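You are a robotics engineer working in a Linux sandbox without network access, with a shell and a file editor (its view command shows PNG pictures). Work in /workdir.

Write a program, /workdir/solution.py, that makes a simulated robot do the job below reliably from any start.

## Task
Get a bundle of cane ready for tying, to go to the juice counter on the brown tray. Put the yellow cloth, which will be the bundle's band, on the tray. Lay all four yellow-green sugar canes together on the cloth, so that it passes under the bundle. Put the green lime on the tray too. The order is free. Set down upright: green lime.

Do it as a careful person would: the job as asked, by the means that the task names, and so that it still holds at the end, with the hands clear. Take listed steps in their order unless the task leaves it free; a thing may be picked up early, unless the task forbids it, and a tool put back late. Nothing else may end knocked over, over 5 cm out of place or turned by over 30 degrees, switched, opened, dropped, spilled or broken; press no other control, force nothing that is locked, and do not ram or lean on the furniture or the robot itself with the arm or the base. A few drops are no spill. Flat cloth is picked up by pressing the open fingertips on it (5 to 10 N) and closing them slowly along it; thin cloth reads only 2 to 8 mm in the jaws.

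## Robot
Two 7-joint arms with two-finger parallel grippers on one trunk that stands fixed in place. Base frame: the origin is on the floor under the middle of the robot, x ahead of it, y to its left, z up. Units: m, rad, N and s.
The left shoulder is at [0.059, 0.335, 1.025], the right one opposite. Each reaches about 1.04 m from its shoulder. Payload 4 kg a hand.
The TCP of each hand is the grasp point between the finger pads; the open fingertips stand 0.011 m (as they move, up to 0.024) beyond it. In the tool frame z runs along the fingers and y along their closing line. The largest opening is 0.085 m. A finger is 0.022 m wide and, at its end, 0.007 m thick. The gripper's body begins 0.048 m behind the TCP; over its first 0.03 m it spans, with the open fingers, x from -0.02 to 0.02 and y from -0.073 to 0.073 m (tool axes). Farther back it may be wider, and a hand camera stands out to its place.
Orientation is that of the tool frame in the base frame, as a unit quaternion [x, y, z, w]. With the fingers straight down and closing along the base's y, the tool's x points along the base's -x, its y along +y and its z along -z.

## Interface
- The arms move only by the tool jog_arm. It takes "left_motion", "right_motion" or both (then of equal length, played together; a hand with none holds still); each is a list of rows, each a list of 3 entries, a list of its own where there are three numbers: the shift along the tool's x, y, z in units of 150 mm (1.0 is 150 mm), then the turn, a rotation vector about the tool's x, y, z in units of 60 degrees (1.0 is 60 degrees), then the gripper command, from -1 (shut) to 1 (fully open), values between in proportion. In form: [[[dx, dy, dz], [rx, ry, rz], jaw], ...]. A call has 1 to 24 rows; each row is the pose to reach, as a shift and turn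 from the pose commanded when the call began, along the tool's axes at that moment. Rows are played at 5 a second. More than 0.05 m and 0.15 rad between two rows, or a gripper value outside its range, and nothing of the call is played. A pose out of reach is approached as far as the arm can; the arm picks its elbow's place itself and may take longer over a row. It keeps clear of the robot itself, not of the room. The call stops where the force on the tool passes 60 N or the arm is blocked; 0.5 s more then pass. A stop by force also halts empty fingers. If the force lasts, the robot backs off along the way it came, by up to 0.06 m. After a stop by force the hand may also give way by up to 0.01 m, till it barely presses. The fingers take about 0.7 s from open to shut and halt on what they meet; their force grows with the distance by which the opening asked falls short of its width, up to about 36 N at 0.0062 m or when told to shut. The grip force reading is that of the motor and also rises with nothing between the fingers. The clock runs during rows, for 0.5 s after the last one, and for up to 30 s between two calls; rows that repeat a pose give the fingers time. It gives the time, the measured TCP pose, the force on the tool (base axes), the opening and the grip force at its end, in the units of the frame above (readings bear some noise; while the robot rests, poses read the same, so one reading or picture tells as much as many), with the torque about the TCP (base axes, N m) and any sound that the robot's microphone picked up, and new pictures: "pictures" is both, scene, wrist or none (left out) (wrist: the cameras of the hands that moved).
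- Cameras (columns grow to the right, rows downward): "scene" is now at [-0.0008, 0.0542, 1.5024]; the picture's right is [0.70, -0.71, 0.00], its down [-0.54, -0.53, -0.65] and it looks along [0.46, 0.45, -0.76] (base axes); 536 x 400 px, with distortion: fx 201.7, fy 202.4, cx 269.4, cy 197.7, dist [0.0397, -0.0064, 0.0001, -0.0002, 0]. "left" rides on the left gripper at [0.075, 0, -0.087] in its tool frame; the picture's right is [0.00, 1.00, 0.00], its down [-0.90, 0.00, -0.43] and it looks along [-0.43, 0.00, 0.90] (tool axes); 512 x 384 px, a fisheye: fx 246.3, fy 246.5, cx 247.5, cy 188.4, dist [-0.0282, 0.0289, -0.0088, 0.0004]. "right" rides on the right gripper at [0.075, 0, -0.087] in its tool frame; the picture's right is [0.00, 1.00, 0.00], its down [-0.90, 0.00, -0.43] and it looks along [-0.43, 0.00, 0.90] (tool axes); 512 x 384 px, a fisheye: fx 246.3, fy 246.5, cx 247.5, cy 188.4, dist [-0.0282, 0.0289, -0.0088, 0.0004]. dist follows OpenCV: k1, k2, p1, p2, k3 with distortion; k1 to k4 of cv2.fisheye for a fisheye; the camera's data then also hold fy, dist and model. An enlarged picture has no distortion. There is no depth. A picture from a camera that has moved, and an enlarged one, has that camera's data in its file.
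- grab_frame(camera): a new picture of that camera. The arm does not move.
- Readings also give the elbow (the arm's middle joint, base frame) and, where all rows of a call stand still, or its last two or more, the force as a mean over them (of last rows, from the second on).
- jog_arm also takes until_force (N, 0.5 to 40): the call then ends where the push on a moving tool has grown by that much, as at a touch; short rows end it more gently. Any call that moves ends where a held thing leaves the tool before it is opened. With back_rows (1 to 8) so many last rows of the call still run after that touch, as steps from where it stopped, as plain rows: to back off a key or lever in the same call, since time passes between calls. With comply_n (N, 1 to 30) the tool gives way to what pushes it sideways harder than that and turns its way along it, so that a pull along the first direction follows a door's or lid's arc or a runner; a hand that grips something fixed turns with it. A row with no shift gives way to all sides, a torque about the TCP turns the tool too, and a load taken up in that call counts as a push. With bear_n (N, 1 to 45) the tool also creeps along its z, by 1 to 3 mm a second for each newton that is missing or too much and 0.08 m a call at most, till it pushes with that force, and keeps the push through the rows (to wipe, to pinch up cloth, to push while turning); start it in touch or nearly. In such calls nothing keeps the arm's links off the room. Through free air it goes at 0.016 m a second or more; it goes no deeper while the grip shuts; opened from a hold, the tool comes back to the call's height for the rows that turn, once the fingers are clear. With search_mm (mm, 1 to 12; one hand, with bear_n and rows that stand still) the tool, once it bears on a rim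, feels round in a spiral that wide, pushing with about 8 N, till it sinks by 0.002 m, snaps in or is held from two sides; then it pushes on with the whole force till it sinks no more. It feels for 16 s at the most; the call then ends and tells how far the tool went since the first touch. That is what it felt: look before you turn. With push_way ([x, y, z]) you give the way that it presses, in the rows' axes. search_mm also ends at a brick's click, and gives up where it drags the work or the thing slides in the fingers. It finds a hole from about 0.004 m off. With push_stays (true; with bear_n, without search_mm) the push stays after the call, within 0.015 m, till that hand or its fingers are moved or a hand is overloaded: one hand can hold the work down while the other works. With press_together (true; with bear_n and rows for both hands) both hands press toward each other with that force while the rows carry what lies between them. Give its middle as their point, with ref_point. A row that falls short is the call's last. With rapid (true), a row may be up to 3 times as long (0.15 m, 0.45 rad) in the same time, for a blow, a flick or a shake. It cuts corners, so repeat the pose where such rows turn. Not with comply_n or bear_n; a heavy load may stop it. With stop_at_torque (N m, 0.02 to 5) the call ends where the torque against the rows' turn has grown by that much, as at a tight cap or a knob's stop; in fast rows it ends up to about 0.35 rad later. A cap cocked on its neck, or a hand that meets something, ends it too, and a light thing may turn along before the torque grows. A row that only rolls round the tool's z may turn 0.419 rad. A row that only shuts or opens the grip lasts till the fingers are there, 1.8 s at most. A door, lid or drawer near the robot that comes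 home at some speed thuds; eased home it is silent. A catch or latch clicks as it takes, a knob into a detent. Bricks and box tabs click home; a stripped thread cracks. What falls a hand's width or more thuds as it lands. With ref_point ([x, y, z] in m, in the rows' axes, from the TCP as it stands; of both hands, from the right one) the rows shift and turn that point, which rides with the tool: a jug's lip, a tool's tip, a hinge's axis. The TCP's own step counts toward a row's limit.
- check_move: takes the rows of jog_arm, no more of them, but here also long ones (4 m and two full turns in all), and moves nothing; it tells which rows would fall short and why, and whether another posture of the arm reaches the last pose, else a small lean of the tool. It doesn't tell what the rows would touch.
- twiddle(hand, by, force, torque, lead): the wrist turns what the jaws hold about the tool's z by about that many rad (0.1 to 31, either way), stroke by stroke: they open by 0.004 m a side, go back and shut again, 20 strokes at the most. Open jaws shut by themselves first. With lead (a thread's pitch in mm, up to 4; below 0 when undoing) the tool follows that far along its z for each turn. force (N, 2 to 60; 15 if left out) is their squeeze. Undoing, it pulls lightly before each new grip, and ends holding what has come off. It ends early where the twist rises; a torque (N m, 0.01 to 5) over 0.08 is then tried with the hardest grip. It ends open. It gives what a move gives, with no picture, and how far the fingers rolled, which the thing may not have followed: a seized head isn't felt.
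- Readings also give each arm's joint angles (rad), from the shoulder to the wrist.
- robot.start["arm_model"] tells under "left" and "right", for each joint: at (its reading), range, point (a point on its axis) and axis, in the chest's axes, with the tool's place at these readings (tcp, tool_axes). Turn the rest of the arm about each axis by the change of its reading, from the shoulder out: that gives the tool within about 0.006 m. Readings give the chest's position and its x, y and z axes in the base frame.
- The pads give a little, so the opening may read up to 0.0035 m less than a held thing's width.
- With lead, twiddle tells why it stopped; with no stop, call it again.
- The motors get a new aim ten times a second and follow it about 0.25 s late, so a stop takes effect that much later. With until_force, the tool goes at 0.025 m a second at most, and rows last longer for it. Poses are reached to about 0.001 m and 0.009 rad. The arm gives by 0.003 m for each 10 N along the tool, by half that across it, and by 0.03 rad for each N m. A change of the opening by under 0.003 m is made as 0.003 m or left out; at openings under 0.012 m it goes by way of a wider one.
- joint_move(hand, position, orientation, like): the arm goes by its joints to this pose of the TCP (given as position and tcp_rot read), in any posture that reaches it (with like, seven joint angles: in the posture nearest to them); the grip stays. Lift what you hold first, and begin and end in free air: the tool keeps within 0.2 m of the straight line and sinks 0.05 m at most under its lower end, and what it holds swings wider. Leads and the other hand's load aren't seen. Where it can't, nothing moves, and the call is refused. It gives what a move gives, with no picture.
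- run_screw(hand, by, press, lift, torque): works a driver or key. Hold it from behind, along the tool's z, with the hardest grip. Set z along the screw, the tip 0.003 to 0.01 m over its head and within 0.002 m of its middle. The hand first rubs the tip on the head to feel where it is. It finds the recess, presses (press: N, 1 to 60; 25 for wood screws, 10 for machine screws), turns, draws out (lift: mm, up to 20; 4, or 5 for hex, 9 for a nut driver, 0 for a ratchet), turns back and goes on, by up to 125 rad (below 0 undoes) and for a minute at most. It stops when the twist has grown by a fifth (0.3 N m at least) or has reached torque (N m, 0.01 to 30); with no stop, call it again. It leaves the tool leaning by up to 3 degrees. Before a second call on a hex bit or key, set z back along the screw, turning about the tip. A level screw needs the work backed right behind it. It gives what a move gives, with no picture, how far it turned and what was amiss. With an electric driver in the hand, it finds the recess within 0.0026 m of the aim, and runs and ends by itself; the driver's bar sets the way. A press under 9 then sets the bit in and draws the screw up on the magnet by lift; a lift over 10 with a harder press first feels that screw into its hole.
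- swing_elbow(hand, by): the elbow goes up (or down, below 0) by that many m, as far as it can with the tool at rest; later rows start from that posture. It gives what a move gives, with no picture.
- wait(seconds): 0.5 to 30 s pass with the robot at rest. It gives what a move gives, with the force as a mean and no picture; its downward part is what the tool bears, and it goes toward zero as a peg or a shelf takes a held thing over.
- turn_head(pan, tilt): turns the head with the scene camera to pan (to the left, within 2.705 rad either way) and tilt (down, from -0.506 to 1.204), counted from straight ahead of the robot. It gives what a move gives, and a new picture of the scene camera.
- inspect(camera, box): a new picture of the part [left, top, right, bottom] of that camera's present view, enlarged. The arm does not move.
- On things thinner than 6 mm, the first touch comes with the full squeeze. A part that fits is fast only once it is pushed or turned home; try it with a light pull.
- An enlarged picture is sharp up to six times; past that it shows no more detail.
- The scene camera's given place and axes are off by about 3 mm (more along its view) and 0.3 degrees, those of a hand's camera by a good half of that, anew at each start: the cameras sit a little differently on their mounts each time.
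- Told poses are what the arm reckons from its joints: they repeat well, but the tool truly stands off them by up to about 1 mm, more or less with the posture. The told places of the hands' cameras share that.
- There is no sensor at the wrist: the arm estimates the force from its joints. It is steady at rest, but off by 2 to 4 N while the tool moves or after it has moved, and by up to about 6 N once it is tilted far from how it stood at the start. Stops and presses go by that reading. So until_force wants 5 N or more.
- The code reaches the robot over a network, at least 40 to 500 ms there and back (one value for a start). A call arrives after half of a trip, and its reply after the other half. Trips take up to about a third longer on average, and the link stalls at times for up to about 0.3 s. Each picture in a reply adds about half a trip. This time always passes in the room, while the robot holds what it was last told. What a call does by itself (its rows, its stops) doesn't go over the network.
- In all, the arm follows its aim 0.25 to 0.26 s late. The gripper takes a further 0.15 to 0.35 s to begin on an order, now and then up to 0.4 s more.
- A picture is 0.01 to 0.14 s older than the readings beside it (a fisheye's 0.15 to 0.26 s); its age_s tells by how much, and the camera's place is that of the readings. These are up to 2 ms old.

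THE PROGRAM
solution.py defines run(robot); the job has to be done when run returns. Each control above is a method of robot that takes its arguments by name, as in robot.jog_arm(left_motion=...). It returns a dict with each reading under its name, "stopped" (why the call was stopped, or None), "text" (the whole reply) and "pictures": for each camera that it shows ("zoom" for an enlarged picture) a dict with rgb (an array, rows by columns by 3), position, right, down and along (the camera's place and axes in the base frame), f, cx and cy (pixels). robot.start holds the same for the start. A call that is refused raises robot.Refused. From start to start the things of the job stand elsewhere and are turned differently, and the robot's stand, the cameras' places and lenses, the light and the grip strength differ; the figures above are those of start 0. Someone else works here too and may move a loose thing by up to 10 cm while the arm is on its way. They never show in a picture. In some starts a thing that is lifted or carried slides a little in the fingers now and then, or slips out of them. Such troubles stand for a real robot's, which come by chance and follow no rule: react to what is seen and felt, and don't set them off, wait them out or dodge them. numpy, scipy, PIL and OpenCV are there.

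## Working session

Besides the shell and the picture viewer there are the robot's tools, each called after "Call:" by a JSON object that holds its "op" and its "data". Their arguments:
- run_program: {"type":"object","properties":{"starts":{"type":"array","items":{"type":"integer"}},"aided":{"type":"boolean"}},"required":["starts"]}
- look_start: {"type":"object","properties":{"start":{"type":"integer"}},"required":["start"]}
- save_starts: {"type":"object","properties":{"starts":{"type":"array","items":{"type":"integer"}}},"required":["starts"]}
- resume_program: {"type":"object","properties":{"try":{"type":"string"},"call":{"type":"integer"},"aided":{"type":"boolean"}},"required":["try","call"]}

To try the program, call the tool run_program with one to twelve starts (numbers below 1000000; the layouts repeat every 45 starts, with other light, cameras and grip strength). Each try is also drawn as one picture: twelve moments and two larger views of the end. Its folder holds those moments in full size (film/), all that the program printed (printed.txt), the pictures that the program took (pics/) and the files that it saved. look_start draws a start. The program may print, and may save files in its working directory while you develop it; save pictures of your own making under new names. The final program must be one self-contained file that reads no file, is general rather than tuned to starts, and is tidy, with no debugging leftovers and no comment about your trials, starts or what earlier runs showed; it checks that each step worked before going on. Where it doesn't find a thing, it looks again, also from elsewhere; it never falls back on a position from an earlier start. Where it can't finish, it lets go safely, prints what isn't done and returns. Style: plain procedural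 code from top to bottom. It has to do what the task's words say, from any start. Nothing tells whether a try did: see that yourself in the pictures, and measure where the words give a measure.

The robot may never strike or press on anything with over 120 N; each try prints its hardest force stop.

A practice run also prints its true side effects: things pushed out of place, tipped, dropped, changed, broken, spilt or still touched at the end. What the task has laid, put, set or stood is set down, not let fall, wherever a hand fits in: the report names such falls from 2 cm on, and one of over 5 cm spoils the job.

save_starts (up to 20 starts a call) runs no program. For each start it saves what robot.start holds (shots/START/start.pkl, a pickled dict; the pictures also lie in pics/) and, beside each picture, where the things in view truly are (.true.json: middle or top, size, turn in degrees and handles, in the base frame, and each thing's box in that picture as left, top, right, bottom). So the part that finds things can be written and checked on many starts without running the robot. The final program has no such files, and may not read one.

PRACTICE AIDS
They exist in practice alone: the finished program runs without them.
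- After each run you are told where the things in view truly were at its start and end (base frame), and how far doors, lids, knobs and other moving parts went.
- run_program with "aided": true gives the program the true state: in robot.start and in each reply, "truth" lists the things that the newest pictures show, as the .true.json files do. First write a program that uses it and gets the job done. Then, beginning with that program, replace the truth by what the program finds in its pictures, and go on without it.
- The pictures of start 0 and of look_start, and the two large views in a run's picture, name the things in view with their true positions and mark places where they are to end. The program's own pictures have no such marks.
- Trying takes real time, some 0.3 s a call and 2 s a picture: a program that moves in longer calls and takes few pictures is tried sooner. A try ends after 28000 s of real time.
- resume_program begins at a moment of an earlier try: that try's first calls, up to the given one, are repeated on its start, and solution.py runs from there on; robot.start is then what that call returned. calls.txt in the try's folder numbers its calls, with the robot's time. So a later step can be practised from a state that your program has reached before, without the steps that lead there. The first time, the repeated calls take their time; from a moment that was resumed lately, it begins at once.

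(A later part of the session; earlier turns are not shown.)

```bash
cd /workdir && cat dev/debug.py; wc -l runs/009_start*/log.txt; cat runs/009_start0/printed.txt; cut -c1-260 runs/009_start0/log.txt | head -150
```

```text
# ---- development logger
_run = run
def _f(t):
    return None if t is None else "(%.3f %.3f %.0f|%.2f %.2f)" % (t["at"][0], t["at"][1], np.degrees(wrap(t["yaw"], np.pi)), t.get("shown", 0), t.get("missing", 0))
def _log(*a):
    with open("log.txt", "a") as f: print(*a, file=f)
class _Spy:
    def __init__(s, robot): s.r = robot; s.start = robot.start; s.Refused = robot.Refused; s.n = 0
    def __getattr__(s, name):
        def call(**kw):
            import inspect
            r = getattr(s.r, name)(**kw); s.n += 1
            who = "<".join(f.function for f in inspect.stack(0)[1:4] if f.function != "move")
            hs = [h for h in SIDE if h + "_motion" in kw]
            _log(s.n, r.get("t"), who, *["%s p=%s w=%.4f F=%s q=%s" % (h[0], np.round(r[h + "_position"], 3).tolist(), r[h + "_opening"], r[h + "_ft_force"], np.round(r[h + "_joint angles"], 1).tolist()) for h in hs], (r.get("stopped") or "")[11:100].replace("the force on the tool changed by as much as was asked; the commanded", "TOUCH"))
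            return r
        return call
def _wrap(name, after):
    f = globals()[name]
    def g(*a, **k):
        r = f(*a, **k); _log("   #", name, after(a, r)); return r
    globals()[name] = g
def _all(a, r):
    c = state["cloth"]
    return "T %s C %s area %s L %s K %s band %s cast %s" % (_f(state["tray"]), _f(c), c and round(c["area"], 2), _f(state["lime"]), " ".join(_f(k) for k in state["canes"]), state["tray"] and band() and np.round([*band()[0][:2], band()[1]], 3), {k[0]: np.round(v, 2).tolist() for k, v in state["cast"].items()})
_wrap("look_at_tray", _all); _wrap("note_unknown", _all)
_wrap("found_again", lambda a, r: _f(r))
_wrap("plan_carry", lambda a, r: "%s h=%.2f t=%.2f %s bottle %s" % (r[0], r[1], r[2], _f(r[3]), _f(state["bottle"])))
_wrap("moved_with_tray", lambda a, r: _f(r))
def run(robot):
    _run(_Spy(robot))
   308 runs/009_start0/log.txt
   135 runs/009_start2/log.txt
   133 runs/009_start20/log.txt
   187 runs/009_start4/log.txt
   763 total
stopped in row 15 (left hand): the force on the tool passed its limit at 60 N (the readings are from after the stop); the commanded pose is now the measured one; looking again
the left hand fell short; looking again
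the cane is not rightly in the jaws; looking again
the left hand fell short; looking again
the fingers did not get round the cane; looking again
the fingers did not get round the cane; looking again
the left hand fell short; looking again
the left hand fell short; looking again
the left hand fell short; looking again
no cane is to be seen; looking again
no cane is to be seen; looking again
no cane is to be seen; looking again
no cane is to be seen; looking again
no cane is to be seen; looking again
no cane is to be seen; looking again
no cane is to be seen; looking again
not done: the canes together on the cloth
1 4.6 search<look_at_tray l p=[0.227, 0.806, 1.119] w=0.0852 F=[1.0, -1.4, -0.2] q=[-1.0, 0.3, 0.5, 1.4, -0.3, 1.3, 0.7] r p=[0.538, -0.172, 1.12] w=0.0852 F=[-2.3, 0.6, 0.7] q=[0.7, 0.3, 0.7, 1.4, -0.4, 1.3, 0.8] 
2 5.9 search<look_at_tray<g 
   # note_unknown T (0.226 0.710 -44|0.41 0.02) C (0.460 0.461 43|0.99 0.01) area 1.02 L (0.823 0.575 0|1.00 0.00) K (0.691 0.377 45|1.00 0.00) (0.647 0.425 45|1.00 0.00) (0.778 0.288 45|1.00 0.00) (0.737 0.330 45|1.00 0.00) band None cast {'s': [0.01999999955
3 9.3 look_at_tray<g l p=[0.178, 0.66, 1.129] w=0.0852 F=[0.7, -0.8, 0.9] q=[-0.9, -0.2, 0.4, 1.9, -0.1, 1.1, 0.6] 
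   # look_at_tray T (0.227 0.707 -45|0.91 0.00) C (0.460 0.461 43|0.99 0.01) area 1.02 L (0.823 0.575 0|1.00 0.00) K (0.691 0.377 45|1.00 0.00) (0.647 0.425 45|1.00 0.00) (0.778 0.288 45|1.00 0.00) (0.737 0.330 45|1.00 0.00) band None cast {'s': [0.01999999955
4 12.4 look<draw_cloth l p=[0.404, 0.444, 1.089] w=0.0852 F=[-1.1, -0.9, 1.0] q=[-0.6, -0.2, -0.2, 2.0, -0.1, 0.9, 0.1] 
   # found_again (0.459 0.455 43|0.98 0.02)
5 15.7 look<draw_cloth l p=[0.336, 0.447, 0.991] w=0.0305 F=[0.2, -1.0, 0.2] q=[-0.7, 0.0, -0.4, 2.0, 0.2, 1.0, -1.4] 
   # found_again (0.463 0.454 43|0.86 0.01)
6 17.4 press_on<draw_cloth l p=[0.337, 0.457, 0.941] w=0.0305 F=[0.4, 0.2, -0.5] q=[-0.7, 0.1, -0.5, 2.1, 0.3, 0.9, -1.5] 
7 19.2 lower<press_on l p=[0.338, 0.457, 0.926] w=0.0305 F=[0.6, 0.1, 0.6] q=[-0.7, 0.2, -0.5, 2.2, 0.3, 0.8, -1.5] row 5 (left hand): TOUCH p
8 25.9 draw_cloth<place_cloth l p=[0.337, 0.457, 0.926] w=0.0019 F=[-1.1, 0.0, 6.8] q=[-0.7, 0.2, -0.5, 2.2, 0.3, 0.8, -1.5] 
9 31.2 draw_cloth<place_cloth l p=[0.157, 0.771, 0.935] w=0.0019 F=[0.5, -1.1, 0.1] q=[-1.4, 0.4, -0.0, 1.8, -0.1, 0.9, 0.7] 
10 32.7 set_jaws<draw_cloth<place_cloth l p=[0.157, 0.771, 0.935] w=0.0401 F=[1.1, -1.1, -0.8] q=[-1.4, 0.4, -0.0, 1.8, -0.1, 0.9, 0.7] 
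11 35.0 look_at_tray<g l p=[0.179, 0.658, 1.128] w=0.0852 F=[0.3, -0.1, 0.6] q=[-1.5, -0.2, -0.0, 1.8, -0.3, 1.1, 0.8] 
   # look_at_tray T (0.227 0.706 -45|0.62 0.00) C (0.231 0.650 84|0.75 0.23) area 0.77 L (0.823 0.575 0|1.00 0.00) K (0.691 0.377 45|1.00 0.00) (0.647 0.425 45|1.00 0.00) (0.778 0.288 45|1.00 0.00) (0.737 0.330 45|1.00 0.00) band [0.244 0.688 0.129] cast {'s':
12 38.1 press_on<slide l p=[0.231, 0.647, 0.932] w=0.0852 F=[1.0, 0.7, -0.5] q=[-1.2, 0.2, -0.2, 2.1, 0.1, 0.7, -0.5] 
13 39.8 lower<press_on l p=[0.231, 0.648, 0.917] w=0.0852 F=[-1.2, 0.7, 0.8] q=[-1.2, 0.2, -0.2, 2.1, 0.2, 0.7, -0.5] row 5 (left hand): TOUCH p
14 42.6 slide<place_cloth l p=[0.268, 0.663, 0.917] w=0.0857 F=[-0.5, -0.8, 5.0] q=[-1.4, 0.3, -0.4, 2.0, 0.1, 0.7, 0.2] 
15 44.9 look_at_tray<g l p=[0.178, 0.658, 1.126] w=0.0852 F=[0.5, -0.8, -0.6] q=[-1.6, -0.2, -0.1, 1.9, -0.3, 1.2, 0.8] 
   # look_at_tray T (0.227 0.706 -45|0.62 0.00) C (0.269 0.665 48|0.76 0.22) area 0.78 L (0.823 0.575 0|1.00 0.00) K (0.691 0.377 45|1.00 0.00) (0.647 0.425 45|1.00 0.00) (0.778 0.288 45|1.00 0.00) (0.737 0.330 45|1.00 0.00) band [0.269 0.664 0.112] cast {'s':
   # plan_carry left h=0.30 t=0.75 (0.166 0.822 0|0.00 0.00) bottle None
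16 48.9 look<bring l p=[0.741, 0.548, 1.075] w=0.0852 F=[-2.7, -0.8, 1.6] q=[-0.6, 0.6, -0.5, 1.3, 0.5, 0.6, -0.4] row 15 (left hand): the force on the tool passed its limit at 60 N (the readings are from
17 52.7 look_at_tray<g l p=[0.178, 0.655, 1.129] w=0.0852 F=[0.5, -0.6, -0.2] q=[-1.6, -0.2, -0.1, 1.9, -0.3, 1.2, 0.8] 
   # look_at_tray T (0.227 0.706 -45|0.62 0.00) C (0.270 0.666 48|0.76 0.22) area 0.78 L (0.823 0.575 0|1.00 0.00) K (0.691 0.377 45|1.00 0.00) (0.647 0.425 45|1.00 0.00) (0.778 0.288 45|1.00 0.00) (0.737 0.330 45|1.00 0.00) band [0.269 0.665 0.111] cast {'s':
   # plan_carry left h=0.30 t=0.75 (0.166 0.823 0|0.00 0.00) bottle None
18 56.8 look<bring l p=[0.748, 0.556, 1.078] w=0.0847 F=[-1.9, 2.1, 1.5] q=[-0.6, 0.6, -0.6, 1.3, 0.6, 0.6, -0.4] 
   # found_again (0.819 0.565 -1|1.00 0.00)
   # plan_carry left h=0.29 t=0.75 (0.166 0.823 0|0.00 0.00) bottle None
19 58.7 bring<place_lime l p=[0.816, 0.562, 0.987] w=0.0679 F=[1.9, -1.3, 1.2] q=[-0.5, 0.8, -0.4, 1.2, 0.6, 0.5, -0.4] 
   # found_again (0.818 0.565 -0|0.98 0.02)
20 60.1 grasp<bring l p=[0.817, 0.565, 0.983] w=0.0679 F=[-0.4, -1.7, -0.4] q=[-0.5, 0.8, -0.4, 1.2, 0.6, 0.5, -0.4] 
21 63.2 lower<grasp l p=[0.816, 0.566, 0.928] w=0.0679 F=[0.9, -1.2, 0.9] q=[-0.5, 0.9, -0.3, 1.3, 0.7, 0.4, -0.5] 
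22 64.8 set_jaws<grasp<bring l p=[0.816, 0.566, 0.928] w=0.0485 F=[0.7, -1.1, 1.5] q=[-0.5, 0.9, -0.3, 1.3, 0.7, 0.4, -0.5] 
23 70.4 carry<bring l p=[0.244, 0.776, 0.967] w=0.0485 F=[1.7, -0.3, -1.6] q=[-1.1, 0.2, 0.1, 2.3, 0.6, -0.0, -0.6] 
24 72.1 carry<bring l p=[0.166, 0.821, 0.967] w=0.0485 F=[2.8, -0.4, -0.5] q=[-1.3, 0.2, 0.1, 2.2, 0.6, -0.1, -0.6] 
   # moved_with_tray None
25 74.9 lower<carry l p=[0.166, 0.822, 0.932] w=0.0485 F=[1.6, 0.4, 0.4] q=[-1.1, 0.3, 0.4, 2.3, 0.6, -0.2, -0.6] row 8 (left hand): TOUCH p
26 76.2 set_jaws<carry<bring l p=[0.166, 0.822, 0.932] w=0.0677 F=[1.5, 0.5, -0.2] q=[-1.1, 0.3, 0.4, 2.3, 0.6, -0.2, -0.6] 
27 81.2 look_at_tray<g l p=[0.178, 0.657, 1.129] w=0.0852 F=[1.1, 1.2, -0.8] q=[-3.1, 0.5, -2.2, 1.8, 0.4, 1.1, 0.1] 
   # look_at_tray T (0.227 0.705 -45|0.60 0.00) C (0.270 0.665 48|0.76 0.22) area 0.78 L (0.165 0.824 -0|0.89 0.11) K (0.691 0.377 45|1.00 0.00) (0.647 0.425 45|1.00 0.00) (0.778 0.288 45|1.00 0.00) (0.737 0.330 45|1.00 0.00) band [0.269 0.664 0.111] cast {'s'
   # plan_carry left h=0.79 t=0.30 (0.225 0.708 45|0.00 0.00) bottle None
28 85.1 look<bring l p=[0.644, 0.42, 1.083] w=0.0852 F=[1.1, -1.7, -0.6] q=[-2.8, -0.6, -2.2, 1.1, -0.4, 1.4, -0.3] 
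   # found_again (0.643 0.416 45|0.93 0.07)
   # plan_carry left h=0.79 t=0.30 (0.225 0.708 45|0.00 0.00) bottle None
29 87.5 bring<place_canes l p=[0.64, 0.413, 0.989] w=0.0523 F=[0.4, 0.9, -1.4] q=[-2.7, -0.7, -2.2, 1.3, -0.4, 1.1, -0.3] 
   # found_again (0.644 0.417 45|0.84 0.02)
30 89.4 grasp<bring l p=[0.641, 0.414, 0.961] w=0.0523 F=[0.2, 0.0, 1.0] q=[-2.7, -0.7, -2.2, 1.4, -0.5, 1.0, -0.3] 
31 91.6 lower<grasp l p=[0.64, 0.414, 0.928] w=0.0523 F=[1.8, -1.0, -0.1] q=[-2.7, -0.7, -2.3, 1.4, -0.5, 1.0, -0.3] 
32 92.9 set_jaws<grasp<bring l p=[0.641, 0.414, 0.929] w=0.0271 F=[1.6, -1.0, -1.0] q=[-2.7, -0.7, -2.3, 1.4, -0.5, 1.0, -0.3] 
33 97.3 carry<bring l p=[0.298, 0.652, 0.967] w=0.0271 F=[-0.7, -2.1, -2.5] q=[-3.1, -0.6, -1.5, 2.0, -0.9, 1.1, 1.1] 
34 98.5 lower<let_go l p=[0.299, 0.652, 0.964] w=0.0271 F=[0.6, -3.1, -1.0] q=[-3.1, -0.6, -1.6, 2.0, -0.9, 1.0, 1.1] 
35 99.8 set_jaws<let_go<run l p=[0.299, 0.652, 0.964] w=0.0475 F=[-0.2, -1.7, 0.4] q=[-3.1, -0.6, -1.5, 2.0, -0.9, 1.0, 1.1] 
36 101.9 look_at_tray<g l p=[0.178, 0.657, 1.128] w=0.0852 F=[1.2, -0.2, -0.9] q=[-2.6, -0.3, -0.8, 1.8, -0.6, 1.3, 1.1] 
   # look_at_tray T (0.226 0.706 -45|0.56 0.00) C (0.270 0.666 48|0.68 0.17) area 0.69 L (0.165 0.824 -1|0.90 0.10) K (0.305 0.651 47|0.88 0.11) (0.690 0.370 45|0.55 0.01) (0.778 0.288 45|1.00 0.00) band [0.268 0.664 0.111] cast {'s': [0.019999999552965164, -0
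   # plan_carry left h=0.81 t=0.30 (0.224 0.709 45|0.00 0.00) bottle None
37 104.2 look<bring l p=[0.301, 0.647, 1.089] w=0.0852 F=[-0.3, -0.6, 0.9] q=[-2.8, -0.4, -1.3, 1.7, -0.6, 1.3, 0.8] 
   # found_again (0.303 0.652 46|0.94 0.06)
   # plan_carry left h=0.81 t=0.30 (0.224 0.709 45|0.00 0.00) bottle None
38 106.1 bring<place_canes l p=[0.3, 0.649, 0.993] w=0.0523 F=[0.5, -2.2, -0.2] q=[-3.0, -0.5, -1.5, 2.0, -0.7, 1.0, 0.9] 
   # found_again (0.305 0.654 46|0.79 0.06)
39 107.7 grasp<bring l p=[0.302, 0.651, 0.965] w=0.0523 F=[1.8, -0.2, 1.1] q=[-3.1, -0.5, -1.6, 2.0, -0.8, 1.0, 1.0] 
40 109.0 lower<grasp l p=[0.303, 0.651, 0.957] w=0.0523 F=[-0.3, -1.9, 0.0] q=[-3.1, -0.6, -1.6, 2.0, -0.9, 1.0, 1.1] 
41 110.1 lower<grasp l p=[0.304, 0.651, 0.954] w=0.0523 F=[-0.6, -1.6, -0.6] q=[-3.1, -0.6, -1.6, 2.1, -0.9, 1.0, 1.1] 
42 111.7 set_jaws<grasp<bring l p=[0.304, 0.652, 0.956] w=0.0173 F=[-1.5, -2.2, 5.8] q=[-3.1, -0.6, -1.5, 2.1, -0.9, 1.0, 1.1] 
43 113.8 look_at_tray<g l p=[0.179, 0.657, 1.127] w=0.0852 F=[1.6, -0.4, -0.3] q=[-2.6, -0.3, -0.8, 1.8, -0.6, 1.3, 1.1] 
   # look_at_tray T (0.227 0.706 -45|0.57 0.00) C (0.272 0.665 48|0.68 0.17) area 0.69 L (0.165 0.824 -0|0.91 0.09) K (0.306 0.651 47|0.86 0.12) (0.690 0.370 45|0.55 0.01) (0.778 0.288 45|1.00 0.00) band [0.27  0.663 0.111] cast {'s': [0.019999999552965164, -0
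   # plan_carry left h=0.81 t=0.30 (0.225 0.708 45|0.00 0.00) bottle None
44 116.0 look<bring l p=[0.302, 0.647, 1.088] w=0.0852 F=[-1.4, -0.6, -2.0] q=[-2.8, -0.4, -1.3, 1.7, -0.6, 1.3, 0.8] 
   # found_again (0.303 0.651 46|0.94 0.06)
   # plan_carry left h=0.81 t=0.30 (0.225 0.708 45|0.00 0.00) bottle None
45 118.0 bring<place_canes l p=[0.3, 0.648, 0.993] w=0.0523 F=[1.2, 1.0, -2.4] q=[-3.0, -0.5, -1.5, 2.0, -0.8, 1.0, 0.9] 
   # found_again (0.306 0.653 47|0.81 0.05)
46 119.6 grasp<bring l p=[0.303, 0.65, 0.965] w=0.0523 F=[-0.2, -1.2, -0.1] q=[-3.0, -0.5, -1.6, 2.0, -0.8, 1.0, 1.0] 
47 121.3 lower<grasp l p=[0.305, 0.65, 0.947] w=0.0523 F=[0.0, -0.4, 0.9] q=[-3.1, -0.7, -1.5, 2.1, -1.0, 1.1, 1.2] 
48 122.4 lower<grasp l p=[0.306, 0.649, 0.945] w=0.0523 F=[0.2, -1.7, 0.9] q=[-3.1, -0.7, -1.5, 2.1, -1.0, 1.1, 1.2] 
49 124.0 set_jaws<grasp<bring l p=[0.306, 0.649, 0.946] w=0.0271 F=[-0.8, -0.6, 0.3] q=[-3.1, -0.7, -1.5, 2.1, -1.0, 1.1, 1.2] 
50 125.2 carry<bring l p=[0.289, 0.66, 0.985] w=0.0271 F=[0.2, -1.3, -2.5] q=[-3.1, -0.5, -1.5, 2.0, -0.8, 1.1, 1.1] 
51 126.3 lower<let_go l p=[0.289, 0.661, 0.983] w=0.0271 F=[0.8, 0.4, -2.1] q=[-3.1, -0.5, -1.5, 2.0, -0.8, 1.1, 1.1] 
52 127.6 set_jaws<let_go<run l p=[0.289, 0.661, 0.983] w=0.0475 F=[0.2, -0.2, -0.6] q=[-3.1, -0.5, -1.5, 2.0, -0.9, 1.1, 1.1] 
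53 129.7 look_at_tray<g l p=[0.178, 0.657, 1.128] w=0.0852 F=[0.9, -0.9, -0.9] q=[-2.6, -0.3, -0.8, 1.8, -0.6, 1.3, 1.1] 
   # look_at_tray T (0.225 0.706 -45|0.56 0.00) C (0.272 0.662 48|0.67 0.17) area 0.69 L (0.164 0.825 0|0.90 0.10) K (0.291 0.660 47|0.89 0.11) (0.690 0.370 45|0.55 0.01) (0.778 0.288 45|1.00 0.00) band [0.272 0.661 0.111] cast {'s': [0.019999999552965164, -0.
   # plan_carry left h=0.81 t=0.30 (0.227 0.705 45|0.00 0.00) bottle None
54 131.9 look<bring l p=[0.287, 0.657, 1.089] w=0.0852 F=[0.9, -3.1, -0.9] q=[-2.9, -0.4, -1.4, 1.7, -0.6, 1.3, 0.8] 
   # found_again (0.289 0.660 47|0.94 0.06)
   # plan_carry left h=0.81 t=0.30 (0.227 0.705 45|0.00 0.00) bottle None
55 134.0 bring<place_canes l p=[0.285, 0.656, 0.993] w=0.0523 F=[0.1, -0.8, -0.2] q=[-3.0, -0.4, -1.6, 2.0, -0.7, 1.0, 1.0] 
   # found_again (0.291 0.661 47|0.82 0.05)
56 135.4 grasp<bring l p=[0.288, 0.658, 0.977] w=0.0523 F=[-0.5, -2.5, 0.1] q=[-3.1, -0.6, -1.5, 2.0, -0.9, 1.1, 1.1] 
57 136.3 lower<grasp l p=[0.289, 0.659, 0.976] w=0.0523 F=[-1.6, -0.8, 1.2] q=[-3.1, -0.6, -1.5, 2.0, -0.9, 1.1, 1.1] 
58 137.2 lower<grasp l p=[0.29, 0.658, 0.974] w=0.0523 F=[-1.3, -0.1, -0.5] q=[-3.1, -0.6, -1.5, 2.0, -0.9, 1.1, 1.1] 
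59 139.3 look_at_tray<g l p=[0.176, 0.658, 1.128] w=0.0852 F=[2.1, -1.1, 0.8] q=[-2.6, -0.3, -0.8, 1.8, -0.6, 1.3, 1.1] 
   # look_at_tray T (0.226 0.706 -45|0.57 0.00) C (0.273 0.663 48|0.67 0.18) area 0.69 L (0.164 0.824 -1|0.92 0.08) K (0.291 0.660 47|0.90 0.10) (0.690 0.370 45|0.55 0.01) (0.778 0.288 45|1.00 0.00) band [0.272 0.661 0.112] cast {'s': [0.019999999552965164, -0
   # plan_carry left h=0.81 t=0.30 (0.227 0.705 45|0.00 0.00) bottle None
60 141.6 look<bring l p=[0.288, 0.656, 1.089] w=0.0852 F=[0.6, -1.2, 0.5] q=[-2.9, -0.3, -1.4, 1.7, -0.5, 1.2, 0.7] 
   # found_again (0.290 0.659 46|0.94 0.06)
   # plan_carry left h=0.81 t=0.30 (0.227 0.705 45|0.00 0.00) bottle None
61 143.6 bring<place_canes l p=[0.286, 0.656, 0.993] w=0.0523 F=[1.4, 0.0, -1.0] q=[-3.0, -0.4, -1.6, 2.0, -0.7, 1.0, 0.9] 
   # found_again (0.292 0.660 47|0.79 0.06)
62 145.2 grasp<bring l p=[0.29, 0.658, 0.975] w=0.0523 F=[0.3, -0.6, -0.8] q=[-3.1, -0.6, -1.5, 2.0, -0.9, 1.1, 1.1] 
63 146.1 lower<grasp l p=[0.29, 0.657, 0.974] w=0.0523 F=[-0.5, 0.5, 0.6] q=[-3.1, -0.6, -1.5, 2.0, -0.9, 1.1, 1.1] 
64 147.0 lower<grasp l p=[0.29, 0.658, 0.972] w=0.0523 F=[-0.3, 0.4, -0.4] q=[-3.1, -0.6, -1.5, 2.0, -0.9, 1.1, 1.1] 
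65 149.1 look_at_tray<g l p=[0.178, 0.658, 1.129] w=0.0852 F=[-0.1, -1.1, -0.6] q=[-2.6, -0.3, -0.8, 1.8, -0.6, 1.3, 1.1] 
   # look_at_tray T (0.227 0.706 -45|0.57 0.00) C (0.273 0.663 48|0.67 0.18) area 0.69 L (0.165 0.824 -0|0.92 0.08) K (0.291 0.659 47|0.90 0.10) (0.690 0.370 45|0.55 0.01) (0.778 0.288 45|1.00 0.00) band [0.272 0.661 0.111] cast {'s': [0.019999999552965164, -0
   # plan_carry left h=0.79 t=0.30 (0.227 0.706 45|0.00 0.00) bottle None
66 153.6 look<bring l p=[0.686, 0.366, 1.085] w=0.0852 F=[-0.4, -1.4, -1.4] q=[-2.7, -1.0, -1.4, 0.9, -1.2, 1.8, -0.2] 
   # found_again (0.691 0.370 45|0.96 0.04)
   # plan_carry left h=0.79 t=0.30 (0.227 0.706 45|0.00 0.00) bottle None
67 155.9 bring<place_canes l p=[0.688, 0.367, 0.989] w=0.0523 F=[1.4, -2.1, -1.0] q=[-2.6, -1.2, -1.4, 1.1, -1.2, 1.6, -0.1] 
   # found_again (0.690 0.371 45|0.82 0.02)
68 157.8 grasp<bring l p=[0.687, 0.368, 0.962] w=0.0523 F=[-0.1, -0.4, -0.2] q=[-2.6, -1.2, -1.4, 1.2, -1.2, 1.6, -0.1] 
69 159.9 lower<grasp l p=[0.687, 0.368, 0.928] w=0.0523 F=[-0.9, -0.6, 0.8] q=[-2.6, -1.2, -1.4, 1.2, -1.3, 1.5, -0.1] 
70 161.4 set_jaws<grasp<bring l p=[0.686, 0.368, 0.928] w=0.0271 F=[-1.2, -0.7, 1.0] q=[-2.6, -1.2, -1.4, 1.2, -1.3, 1.5, -0.1] 
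71 166.5 carry<bring l p=[0.292, 0.653, 0.97] w=0.0271 F=[0.3, -2.0, -4.4] q=[-3.1, -0.6, -1.5, 2.0, -0.9, 1.1, 1.1] 
72 167.5 lower<let_go l p=[0.293, 0.653, 0.968] w=0.0271 F=[-0.9, -0.8, -2.9] q=[-3.1, -0.6, -1.5, 2.0, -0.9, 1.1, 1.1] 
73 169.0 set_jaws<let_go<run l p=[0.293, 0.653, 0.968] w=0.0475 F=[0.6, -1.3, -1.8] q=[-3.1, -0.6, -1.5, 2.0, -0.9, 1.1, 1.2] 
74 171.1 look_at_tray<g l p=[0.178, 0.656, 1.128] w=0.0852 F=[0.3, -1.3, -0.3] q=[-2.6, -0.3, -0.8, 1.8, -0.6, 1.3, 1.1] 
   # look_at_tray T (0.226 0.706 -45|0.54 0.00) C (0.278 0.673 47|0.57 0.13) area 0.58 L (0.165 0.824 -1|0.91 0.09) K (0.290 0.661 44|0.94 0.06) (0.315 0.634 49|0.80 0.09) (0.779 0.281 45|0.65 0.01) (0.736 0.324 45|0.53 0.01) band [0.269 0.663 0.11 ] cast {'s'
   # plan_carry left h=0.79 t=0.30 (0.224 0.708 45|0.00 0.00) bottle None
75 176.0 look<bring l p=[0.733, 0.322, 1.083] w=0.0852 F=[-0.6, 0.8, -0.4] q=[-2.8, -1.1, -1.4, 0.5, -1.3, 1.8, -0.5] 
   # found_again (0.736 0.324 45|0.97 0.03)
   # plan_carry left h=0.79 t=0.30 (0.224 0.708 45|0.00 0.00) bottle None
76 178.1 bring<place_canes l p=[0.734, 0.321, 0.988] w=0.0523 F=[0.3, -1.3, 0.2] q=[-2.6, -1.2, -1.4, 0.9, -1.3, 1.7, -0.3] 
   # found_again (0.736 0.325 45|0.81 0.03)
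77 179.8 grasp<bring l p=[0.732, 0.322, 0.961] w=0.0523 F=[1.4, -0.2, -0.2] q=[-2.6, -1.2, -1.4, 0.9, -1.3, 1.6, -0.3] 
78 181.9 lower<grasp l p=[0.733, 0.322, 0.928] w=0.0523 F=[0.5, -1.5, 1.4] q=[-2.6, -1.3, -1.4, 1.0, -1.3, 1.6, -0.3] 
79 183.5 set_jaws<grasp<bring l p=[0.733, 0.322, 0.928] w=0.0271 F=[0.7, -1.4, 1.5] q=[-2.6, -1.3, -1.4, 1.0, -1.3, 1.6, -0.3] 
80 189.0 carry<bring l p=[0.292, 0.652, 0.967] w=0.0271 F=[0.2, 0.2, -1.3] q=[-3.1, -0.6, -1.5, 2.0, -0.9, 1.1, 1.1] 
81 190.1 carry<bring l p=[0.293, 0.652, 0.968] w=0.0271 F=[0.3, 0.3, -1.1] q=[-3.1, -0.6, -1.5, 2.0, -0.9, 1.1, 1.1] 
82 191.3 lower<let_go l p=[0.294, 0.652, 0.964] w=0.0271 F=[1.0, 0.2, -1.1] q=[-3.1, -0.6, -1.5, 2.0, -0.9, 1.1, 1.2] 
83 192.6 set_jaws<let_go<run l p=[0.294, 0.652, 0.964] w=0.0475 F=[0.1, -0.2, -0.3] q=[-3.1, -0.6, -1.5, 2.0, -0.9, 1.1, 1.2] 
84 194.7 look_at_tray<g l p=[0.177, 0.657, 1.128] w=0.0852 F=[-0.3, -1.0, 0.4] q=[-2.6, -0.3, -0.8, 1.8, -0.6, 1.3, 1.1] 
   # look_at_tray T (0.226 0.706 -45|0.54 0.00) C (0.271 0.666 46|0.53 0.13) area 0.55 L (0.165 0.824 -0|0.90 0.10) K (0.288 0.661 44|0.97 0.03) (0.325 0.651 46|0.94 0.02) (0.779 0.282 45|0.50 0.03) band [0.269 0.664 0.11 ] cast {'s': [0.019999999552965164, -0
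   # plan_carry left h=0.78 t=0.30 (0.224 0.708 45|0.00 0.00) bottle None
85 199.8 look<bring l p=[0.752, 0.253, 1.084] w=0.0852 F=[0.1, -2.1, -1.1] q=[-2.6, -1.1, -1.2, 0.6, -1.3, 1.7, -0.6] 
   # found_again (0.778 0.281 45|0.99 0.01)
   # plan_carry left h=0.79 t=0.30 (0.224 0.708 45|0.00 0.00) bottle None
86 201.8 bring<place_canes l p=[0.775, 0.278, 0.989] w=0.0523 F=[0.3, -1.0, 0.2] q=[-2.7, -1.2, -1.3, 0.5, -1.4, 1.7, -0.6] 
   # found_again (0.778 0.282 45|0.82 0.02)
87 203.4 grasp<bring l p=[0.776, 0.28, 0.961] w=0.0523 F=[0.2, -0.6, 0.7] q=[-2.7, -1.3, -1.3, 0.6, -1.4, 1.7, -0.5] 
88 205.5 lower<grasp l p=[0.775, 0.279, 0.928] w=0.0523 F=[-0.3, -0.6, 1.4] q=[-2.7, -1.3, -1.3, 0.7, -1.4, 1.7, -0.5] 
89 207.0 set_jaws<grasp<bring l p=[0.775, 0.279, 0.928] w=0.0271 F=[-0.8, -0.6, 1.7] q=[-2.7, -1.3, -1.3, 0.7, -1.4, 1.7, -0.5] 
90 212.6 carry<bring l p=[0.295, 0.65, 0.966] w=0.0271 F=[-0.4, -0.2, -1.4] q=[-3.1, -0.6, -1.5, 2.0, -0.9, 1.1, 1.1] 
91 213.6 carry<bring l p=[0.295, 0.651, 0.966] w=0.0271 F=[0.2, -0.2, -1.7] q=[-3.1, -0.5, -1.6, 2.0, -0.9, 1.0, 1.1] 
92 214.8 lower<let_go l p=[0.296, 0.652, 0.964] w=0.0271 F=[1.6, 0.2, 2.4] q=[-3.1, -0.6, -1.5, 2.0, -0.9, 1.0, 1.1] 
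93 216.7 set_jaws<let_go<run l p=[0.296, 0.652, 0.964] w=0.0475 F=[0.0, -0.5, -0.2] q=[-3.1, -0.6, -1.5, 2.0, -0.9, 1.0, 1.1] 
94 218.8 look_at_tray<g l p=[0.177, 0.657, 1.126] w=0.0852 F=[0.7, -0.9, -0.3] q=[-2.6, -0.3, -0.8, 1.8, -0.6, 1.3, 1.2] 
   # look_at_tray T (0.227 0.706 -45|0.51 0.00) C (0.276 0.673 46|0.44 0.10) area 0.45 L (0.165 0.824 -0|0.90 0.10) K (0.270 0.678 44|0.98 0.02) (0.291 0.656 45|1.00 0.00) (0.328 0.647 45|0.93 0.02) band [0.268 0.665 0.11 ] cast {'s': [0.019999999552965164, -0
95 222.3 search<place_canes l p=[0.226, 0.807, 1.12] w=0.0852 F=[-0.4, -1.2, 0.8] q=[-2.0, 0.4, -1.0, 1.3, 0.3, 1.3, 0.2] r p=[0.538, -0.172, 1.12] w=0.0852 F=[0.1, 0.0, 1.2] q=[0.7, 0.3, 0.7, 1.4, -0.4, 1.3, 0.8] 
96 223.6 search<place_canes<run 
```

```bash
cd /workdir && cat runs/009_start20/printed.txt; cut -c1-260 runs/009_start20/log.txt | head -90
```

```text
the pinch caught no cloth; looking again
the left hand fell short; looking again
the left hand fell short; looking again
the left hand fell short; looking again
the left hand fell short; looking again
the left hand fell short; looking again
the left hand fell short; looking again
the left hand fell short; looking again
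the left hand fell short; looking again
the left hand fell short; looking again
the left hand fell short; looking again
the left hand fell short; looking again
the left hand fell short; looking again
the left hand fell short; looking again
the left hand fell short; looking again
the left hand fell short; looking again
not done: the canes together on the cloth
1 5.4 search<look_at_tray l p=[0.444, 0.636, 1.122] w=0.0852 F=[-0.5, -0.8, -1.2] q=[-0.6, 0.2, 0.2, 1.4, -0.2, 1.3, 0.7] r p=[0.548, -0.44, 1.12] w=0.0852 F=[2.1, -0.2, 0.3] q=[-0.3, 0.3, -0.0, 1.4, -0.2, 1.3, 0.6] 
2 6.5 search<look_at_tray l p=[0.445, 0.653, 1.12] w=0.0852 F=[0.9, -0.8, 0.0] q=[-0.6, 0.3, 0.3, 1.4, -0.3, 1.3, 0.7] r p=[0.548, -0.44, 1.12] w=0.0852 F=[1.6, -0.3, 0.2] q=[-0.3, 0.3, -0.0, 1.4, -0.2, 1.3, 0.6] 
3 7.6 search<look_at_tray<g 
   # note_unknown T (0.635 0.407 85|1.00 0.00) C (0.649 0.049 88|0.99 0.01) area 1.01 L (0.978 -0.026 1|1.00 0.00) K (0.752 -0.238 0|1.00 0.00) (0.752 -0.172 0|0.99 0.01) (0.752 -0.108 0|1.00 0.00) (0.751 -0.297 -0|0.99 0.01) band None cast {'s': [0.0399999991
4 11.2 look_at_tray<g l p=[0.569, 0.412, 1.128] w=0.0852 F=[-0.4, -0.1, -0.1] q=[-0.2, 0.2, 0.0, 1.5, -0.2, 1.1, 0.4] 
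   # look_at_tray T (0.637 0.410 85|0.91 0.00) C (0.649 0.049 88|0.99 0.01) area 1.01 L (0.978 -0.026 1|1.00 0.00) K (0.752 -0.238 0|1.00 0.00) (0.752 -0.172 0|0.99 0.01) (0.752 -0.108 0|1.00 0.00) (0.751 -0.297 -0|0.99 0.01) band None cast {'s': [0.0399999991
5 14.1 look<draw_cloth l p=[0.596, 0.076, 1.091] w=0.0852 F=[1.0, -0.6, 0.4] q=[0.3, 0.4, -0.2, 1.4, 0.1, 1.0, -0.0] 
   # found_again (0.652 0.050 88|0.98 0.02)
6 17.2 look<draw_cloth l p=[0.554, 0.129, 0.991] w=0.0300 F=[0.8, -0.4, -1.4] q=[0.6, 0.5, 0.2, 1.3, 0.1, 1.2, -1.2] 
   # found_again (0.647 0.049 88|0.84 0.01)
7 18.6 press_on<draw_cloth l p=[0.562, 0.135, 0.94] w=0.0300 F=[-0.7, -0.2, 1.3] q=[0.6, 0.6, 0.2, 1.4, 0.0, 1.1, -1.2] 
8 20.3 lower<press_on l p=[0.562, 0.134, 0.926] w=0.0300 F=[-0.8, -0.2, 0.2] q=[0.6, 0.6, 0.2, 1.4, 0.0, 1.1, -1.2] row 6 (left hand): TOUCH p
9 27.1 draw_cloth<place_cloth l p=[0.562, 0.136, 0.927] w=0.0007 F=[-1.5, -1.3, 6.1] q=[0.5, 0.6, 0.2, 1.4, 0.0, 1.1, -1.2] 
10 29.9 look_at_tray<g l p=[0.568, 0.414, 1.126] w=0.0852 F=[0.4, -0.3, -0.1] q=[-0.7, 0.2, -0.7, 1.5, 0.1, 1.0, 0.2] 
   # look_at_tray T (0.637 0.413 86|0.91 0.00) C (0.647 0.049 88|0.84 0.01) area 0.87 L (0.978 -0.026 1|1.00 0.00) K (0.752 -0.238 0|1.00 0.00) (0.752 -0.172 0|0.99 0.01) (0.752 -0.108 0|1.00 0.00) (0.751 -0.297 -0|0.99 0.01) band None cast {'s': [0.0399999991
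11 32.8 look<draw_cloth l p=[0.608, 0.081, 1.089] w=0.0852 F=[1.2, -0.2, 1.1] q=[0.0, 0.5, -0.7, 1.3, 0.4, 1.0, -0.3] 
   # found_again (0.628 0.089 79|0.95 0.02)
12 35.5 look_at_tray<g l p=[0.568, 0.417, 1.13] w=0.0852 F=[0.9, -0.1, -1.2] q=[-0.7, 0.2, -0.6, 1.5, 0.0, 1.1, 0.2] 
   # look_at_tray T (0.636 0.412 86|0.91 0.00) C (0.628 0.089 79|0.95 0.02) area 0.96 L (0.978 -0.026 1|1.00 0.00) K (0.752 -0.238 0|1.00 0.00) (0.752 -0.172 0|0.99 0.01) (0.752 -0.108 0|1.00 0.00) (0.751 -0.297 -0|0.99 0.01) band None cast {'s': [0.0399999991
13 38.1 look<draw_cloth l p=[0.576, 0.111, 1.089] w=0.0852 F=[-1.3, -0.6, 0.4] q=[-0.1, 0.4, -0.7, 1.4, 0.4, 1.0, -0.3] 
   # found_again (0.628 0.089 79|0.97 0.02)
14 40.8 look<draw_cloth l p=[0.544, 0.179, 0.99] w=0.0300 F=[-0.9, 0.0, 0.5] q=[0.1, 0.5, -0.4, 1.4, 0.3, 1.2, -1.2] 
   # found_again (0.625 0.087 80|0.83 0.02)
15 42.2 press_on<draw_cloth l p=[0.553, 0.185, 0.939] w=0.0300 F=[0.5, -0.7, 1.3] q=[0.1, 0.5, -0.4, 1.5, 0.4, 1.1, -1.3] 
16 43.9 lower<press_on l p=[0.553, 0.185, 0.926] w=0.0300 F=[-0.5, -0.9, 0.6] q=[0.1, 0.6, -0.4, 1.5, 0.4, 1.0, -1.3] row 6 (left hand): TOUCH p
17 55.2 draw_cloth<place_cloth l p=[0.554, 0.185, 0.927] w=0.0019 F=[-1.0, 0.1, 7.6] q=[0.1, 0.6, -0.3, 1.5, 0.4, 1.0, -1.3] 
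18 60.4 draw_cloth<place_cloth l p=[0.641, 0.507, 0.933] w=0.0019 F=[0.6, -1.2, 2.0] q=[-0.6, 0.8, -0.5, 1.2, 0.4, 1.1, 0.2] 
19 61.7 set_jaws<draw_cloth<place_cloth l p=[0.64, 0.507, 0.932] w=0.0401 F=[1.3, -1.5, 0.7] q=[-0.6, 0.8, -0.5, 1.2, 0.4, 1.1, 0.2] 
20 63.9 look_at_tray<g l p=[0.568, 0.416, 1.129] w=0.0852 F=[1.3, -0.9, 0.3] q=[-0.8, 0.2, -0.7, 1.5, 0.1, 1.0, 0.2] 
   # look_at_tray T (0.638 0.411 86|0.63 0.00) C (0.624 0.394 35|0.76 0.24) area 0.77 L (0.978 -0.026 1|1.00 0.00) K (0.752 -0.238 0|1.00 0.00) (0.752 -0.172 0|0.99 0.01) (0.752 -0.108 0|1.00 0.00) (0.751 -0.297 -0|0.99 0.01) band [0.637 0.397 0.134] cast {'s'
21 66.4 press_on<slide l p=[0.622, 0.394, 0.931] w=0.0852 F=[0.5, -0.4, 1.0] q=[-0.3, 0.6, -0.4, 1.4, 0.4, 1.0, -0.6] 
22 68.1 lower<press_on l p=[0.624, 0.393, 0.919] w=0.0852 F=[-1.5, -0.1, 2.6] q=[-0.3, 0.7, -0.4, 1.4, 0.4, 1.0, -0.6] row 6 (left hand): TOUCH p
23 70.6 slide<place_cloth l p=[0.631, 0.352, 0.917] w=0.0859 F=[0.1, 0.1, 6.2] q=[-0.4, 0.7, -0.6, 1.4, 0.4, 1.0, -0.0] 
24 72.8 look_at_tray<g l p=[0.57, 0.416, 1.126] w=0.0852 F=[0.3, -0.5, -0.6] q=[-0.8, 0.3, -0.8, 1.5, 0.1, 1.1, 0.2] 
   # look_at_tray T (0.638 0.411 86|0.64 0.00) C (0.624 0.355 -89|0.73 0.24) area 0.74 L (0.978 -0.026 1|1.00 0.00) K (0.752 -0.238 0|1.00 0.00) (0.752 -0.172 0|0.99 0.01) (0.752 -0.108 0|1.00 0.00) (0.751 -0.297 -0|0.99 0.01) band [0.633 0.354 0.113] cast {'s
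   # plan_carry left h=-0.38 t=1.07 (0.687 0.532 0|0.00 0.00) bottle None
25 76.4 look<bring l p=[0.864, 0.018, 1.045] w=0.0852 F=[2.4, -0.2, 0.6] q=[0.3, 0.8, -0.1, 1.2, 0.6, 0.1, -0.6] 
   # found_again (0.977 -0.026 -0|1.00 0.00)
   # plan_carry left h=-0.18 t=1.11 (0.687 0.532 0|0.00 0.00) bottle (1.005 0.087 -4|0.00 0.00)
26 78.3 bring<place_lime l p=[0.976, -0.026, 0.988] w=0.0684 F=[1.6, 0.7, -1.6] q=[0.4, 1.2, 0.0, 0.4, 0.5, 0.4, -0.6] 
   # found_again (0.976 -0.025 0|0.96 0.01)
27 79.6 grasp<bring l p=[0.974, -0.025, 0.983] w=0.0684 F=[1.9, -0.3, -2.4] q=[0.5, 1.2, 0.1, 0.5, 0.6, 0.4, -0.7] 
28 82.5 lower<grasp l p=[0.973, -0.026, 0.926] w=0.0684 F=[1.4, -0.5, 0.0] q=[0.5, 1.3, 0.2, 0.5, 0.6, 0.3, -0.8] 
29 83.8 set_jaws<grasp<bring l p=[0.973, -0.025, 0.927] w=0.0485 F=[-0.3, 0.2, 1.1] q=[0.5, 1.3, 0.1, 0.5, 0.6, 0.3, -0.8] 
30 89.3 carry<bring l p=[0.699, 0.475, 0.967] w=0.0485 F=[0.8, -0.4, -1.1] q=[0.5, 0.8, 1.1, 2.1, 0.6, -0.8, -1.0] 
31 90.6 carry<bring l p=[0.683, 0.531, 0.967] w=0.0485 F=[1.4, -1.0, -1.1] q=[0.4, 0.8, 1.1, 2.1, 0.6, -0.8, -1.0] 
   # moved_with_tray None
32 93.3 lower<carry l p=[0.685, 0.532, 0.93] w=0.0485 F=[2.1, -0.7, 0.3] q=[0.4, 0.9, 1.0, 2.1, 0.5, -0.9, -1.0] row 8 (left hand): TOUCH p
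33 94.5 set_jaws<carry<bring l p=[0.685, 0.532, 0.93] w=0.0689 F=[2.1, -0.7, -0.4] q=[0.4, 0.9, 1.0, 2.1, 0.5, -0.9, -1.0] 
34 98.3 look_at_tray<g l p=[0.569, 0.416, 1.13] w=0.0852 F=[-0.3, -1.0, -1.2] q=[0.7, 0.3, 1.3, 1.5, 2.5, -1.2, -2.4] 
   # look_at_tray T (0.638 0.409 86|0.61 0.00) C (0.625 0.354 -90|0.73 0.24) area 0.74 L (0.690 0.537 0|0.91 0.09) K (0.752 -0.238 0|1.00 0.00) (0.752 -0.172 0|0.99 0.01) (0.752 -0.108 0|1.00 0.00) (0.751 -0.297 -0|0.99 0.01) band [0.633 0.353 0.113] cast {'s'
   # plan_carry right h=0.00 t=0.30 (0.726 -0.007 -4|0.00 0.00) bottle (1.005 0.087 -4|0.00 0.00)
35 101.4 look<bring r p=[0.737, -0.108, 1.085] w=0.0852 F=[1.7, 1.4, -0.3] q=[0.4, 0.8, 0.0, 0.6, 0.1, 1.4, -0.4] 
   # found_again (0.752 -0.109 -0|0.98 0.02)
   # plan_carry right h=-0.00 t=0.30 (0.726 -0.008 -4|0.00 0.00) bottle (1.005 0.087 -4|0.00 0.00)
36 103.6 bring<place_canes r p=[0.747, -0.11, 0.988] w=0.0521 F=[1.6, -1.1, 0.6] q=[0.4, 0.9, 0.0, 0.7, 0.1, 1.2, -0.4] 
   # found_again (0.750 -0.109 -0|0.83 0.03)
37 105.3 grasp<bring r p=[0.746, -0.109, 0.962] w=0.0521 F=[2.8, 0.0, -2.0] q=[0.4, 0.9, 0.0, 0.8, 0.1, 1.2, -0.4] 
38 107.2 lower<grasp r p=[0.746, -0.109, 0.928] w=0.0521 F=[1.0, -1.1, 1.4] q=[0.4, 0.9, 0.0, 0.9, 0.1, 1.1, -0.4] 
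39 108.6 set_jaws<grasp<bring r p=[0.746, -0.109, 0.928] w=0.0271 F=[0.2, -2.3, 0.8] q=[0.4, 0.9, 0.0, 0.9, 0.1, 1.1, -0.4] 
40 110.7 carry<bring r p=[0.722, -0.008, 0.967] w=0.0271 F=[2.6, -0.1, -0.7] q=[0.5, 1.0, 0.1, 0.6, 0.1, 1.3, -0.6] 
41 113.4 lower<carry r p=[0.722, -0.008, 0.928] w=0.0271 F=[2.3, -1.9, -0.4] q=[0.6, 1.0, 0.1, 0.7, 0.1, 1.2, -0.6] row 9 (right hand): TOUCH 
42 114.5 set_jaws<carry<bring r p=[0.722, -0.008, 0.929] w=0.0528 F=[2.1, -0.8, 0.5] q=[0.6, 1.0, 0.1, 0.7, 0.1, 1.2, -0.6] 
43 118.1 look_at_tray<g l p=[0.568, 0.415, 1.128] w=0.0852 F=[-0.3, 0.0, -0.2] q=[0.7, 0.3, 1.3, 1.5, 2.5, -1.2, -2.4] r p=[0.549, -0.44, 1.12] w=0.0852 F=[2.3, 0.4, 0.9] q=[-0.3, 0.3, 0.0, 1.4, -0.2, 1.3, 0.6] 
   # look_at_tray T (0.636 0.410 86|0.61 0.00) C (0.626 0.355 -90|0.73 0.25) area 0.74 L (0.690 0.537 -1|0.90 0.10) K (0.722 -0.008 -5|0.83 0.03) (0.750 -0.239 -1|0.66 0.01) (0.750 -0.173 -0|0.53 0.01) (0.751 -0.297 -0|0.99 0.01) band [0.632 0.354 0.113] cast 
   # plan_carry left h=-0.08 t=0.30 (0.637 0.416 -4|0.00 0.00) bottle (1.005 0.087 -4|0.00 0.00)
44 122.0 look<bring l p=[0.688, 0.022, 1.086] w=0.0852 F=[1.2, 0.8, -0.1] q=[0.9, 1.1, 2.0, 0.8, 1.6, -1.7, -3.1] 
   # found_again (0.729 -0.006 -4|0.98 0.02)
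   # plan_carry left h=-0.08 t=0.30 (0.637 0.416 -4|0.00 0.00) bottle (1.005 0.087 -4|0.00 0.00)
45 123.9 bring<place_canes l p=[0.689, 0.02, 1.08] w=0.0523 F=[0.6, -1.4, -0.8] q=[0.9, 1.1, 1.9, 0.8, 1.7, -1.7, -3.1] 
46 126.9 look_at_tray<g l p=[0.569, 0.417, 1.129] w=0.0852 F=[0.7, -0.3, 0.2] q=[0.6, 0.8, 2.0, 1.5, 1.9, -1.8, -2.0] 
   # look_at_tray T (0.637 0.411 85|0.61 0.00) C (0.626 0.355 90|0.74 0.24) area 0.74 L (0.690 0.537 -2|0.90 0.10) K (0.729 -0.006 -4|0.98 0.02) (0.750 -0.239 -1|0.66 0.01) (0.750 -0.173 -0|0.53 0.01) (0.751 -0.297 -0|0.99 0.01) band [0.633 0.354 0.113] cast {
   # plan_carry left h=-0.08 t=0.30 (0.638 0.417 -5|0.00 0.00) bottle (1.005 0.087 -4|0.00 0.00)
47 129.9 look<bring l p=[0.692, 0.025, 1.085] w=0.0852 F=[0.5, 0.2, 0.2] q=[0.9, 1.1, 1.9, 0.8, 1.7, -1.7, -3.1] 
48 132.9 look_at_tray<g l p=[0.57, 0.417, 1.129] w=0.0852 F=[-0.2, -2.0, 0.0] q=[0.7, 0.8, 1.9, 1.5, 2.0, -1.7, -2.0] 
   # look_at_tray T (0.637 0.410 85|0.61 0.00) C (0.626 0.355 -90|0.74 0.24) area 0.74 L (0.690 0.537 -2|0.90 0.10) K (0.729 -0.006 -4|0.98 0.02) (0.750 -0.239 -1|0.66 0.01) (0.750 -0.173 -0|0.53 0.01) (0.751 -0.297 -0|0.99 0.01) band [0.633 0.353 0.113] cast 
   # plan_carry left h=-0.08 t=0.30 (0.638 0.416 -5|0.00 0.00) bottle (1.005 0.087 -4|0.00 0.00)
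49 136.1 look<bring l p=[0.694, 0.028, 1.088] w=0.0852 F=[0.7, -0.3, 0.4] q=[0.9, 1.1, 2.0, 0.8, 1.6, -1.7, -3.1] 
50 139.0 look_at_tray<g l p=[0.568, 0.416, 1.13] w=0.0852 F=[1.6, 0.0, 1.2] q=[0.6, 0.8, 2.0, 1.5, 1.9, -1.8, -2.0] 
   # look_at_tray T (0.637 0.410 85|0.61 0.00) C (0.626 0.355 -90|0.73 0.25) area 0.75 L (0.690 0.537 -2|0.89 0.11) K (0.729 -0.006 -4|0.98 0.02) (0.750 -0.239 -1|0.66 0.01) (0.750 -0.173 -0|0.53 0.01) (0.751 -0.297 -0|0.99 0.01) band [0.633 0.353 0.113] cast 
   # plan_carry left h=-0.08 t=0.30 (0.638 0.416 -5|0.00 0.00) bottle (1.005 0.087 -4|0.00 0.00)
51 142.0 look<bring l p=[0.693, 0.024, 1.086] w=0.0852 F=[1.2, 0.5, -1.0] q=[0.9, 1.1, 1.9, 0.8, 1.7, -1.7, -3.1] 
   # found_again (0.729 -0.006 -5|0.99 0.01)
   # plan_carry left h=-0.08 t=0.30 (0.638 0.416 -5|0.00 0.00) bottle (1.005 0.087 -4|0.00 0.00)
52 143.9 bring<place_canes l p=[0.694, 0.022, 1.08] w=0.0523 F=[0.2, 1.1, -1.5] q=[0.9, 1.1, 1.9, 0.8, 1.7, -1.7, -3.1] 
53 146.9 look_at_tray<g l p=[0.567, 0.416, 1.128] w=0.0852 F=[0.4, -0.4, -0.5] q=[0.7, 0.8, 1.9, 1.5, 2.0, -1.7, -2.0] 
   # look_at_tray T (0.636 0.410 85|0.61 0.00) C (0.626 0.355 90|0.73 0.25) area 0.75 L (0.690 0.538 0|0.90 0.10) K (0.729 -0.006 -5|0.99 0.01) (0.750 -0.239 -1|0.66 0.01) (0.750 -0.173 -0|0.53 0.01) (0.751 -0.297 -0|0.99 0.01) band [0.632 0.354 0.113] cast {'
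   # plan_carry left h=-0.08 t=0.30 (0.637 0.416 -5|0.00 0.00) bottle (1.005 0.087 -4|0.00 0.00)
54 150.2 look<bring l p=[0.694, 0.026, 1.085] w=0.0852 F=[1.6, -0.8, 0.9] q=[0.9, 1.1, 2.0, 0.8, 1.6, -1.7, -3.1] 
55 153.1 look_at_tray<g l p=[0.567, 0.416, 1.128] w=0.0852 F=[0.4, 0.6, -0.1] q=[0.6, 0.8, 2.0, 1.5, 1.9, -1.8, -2.0] 
```

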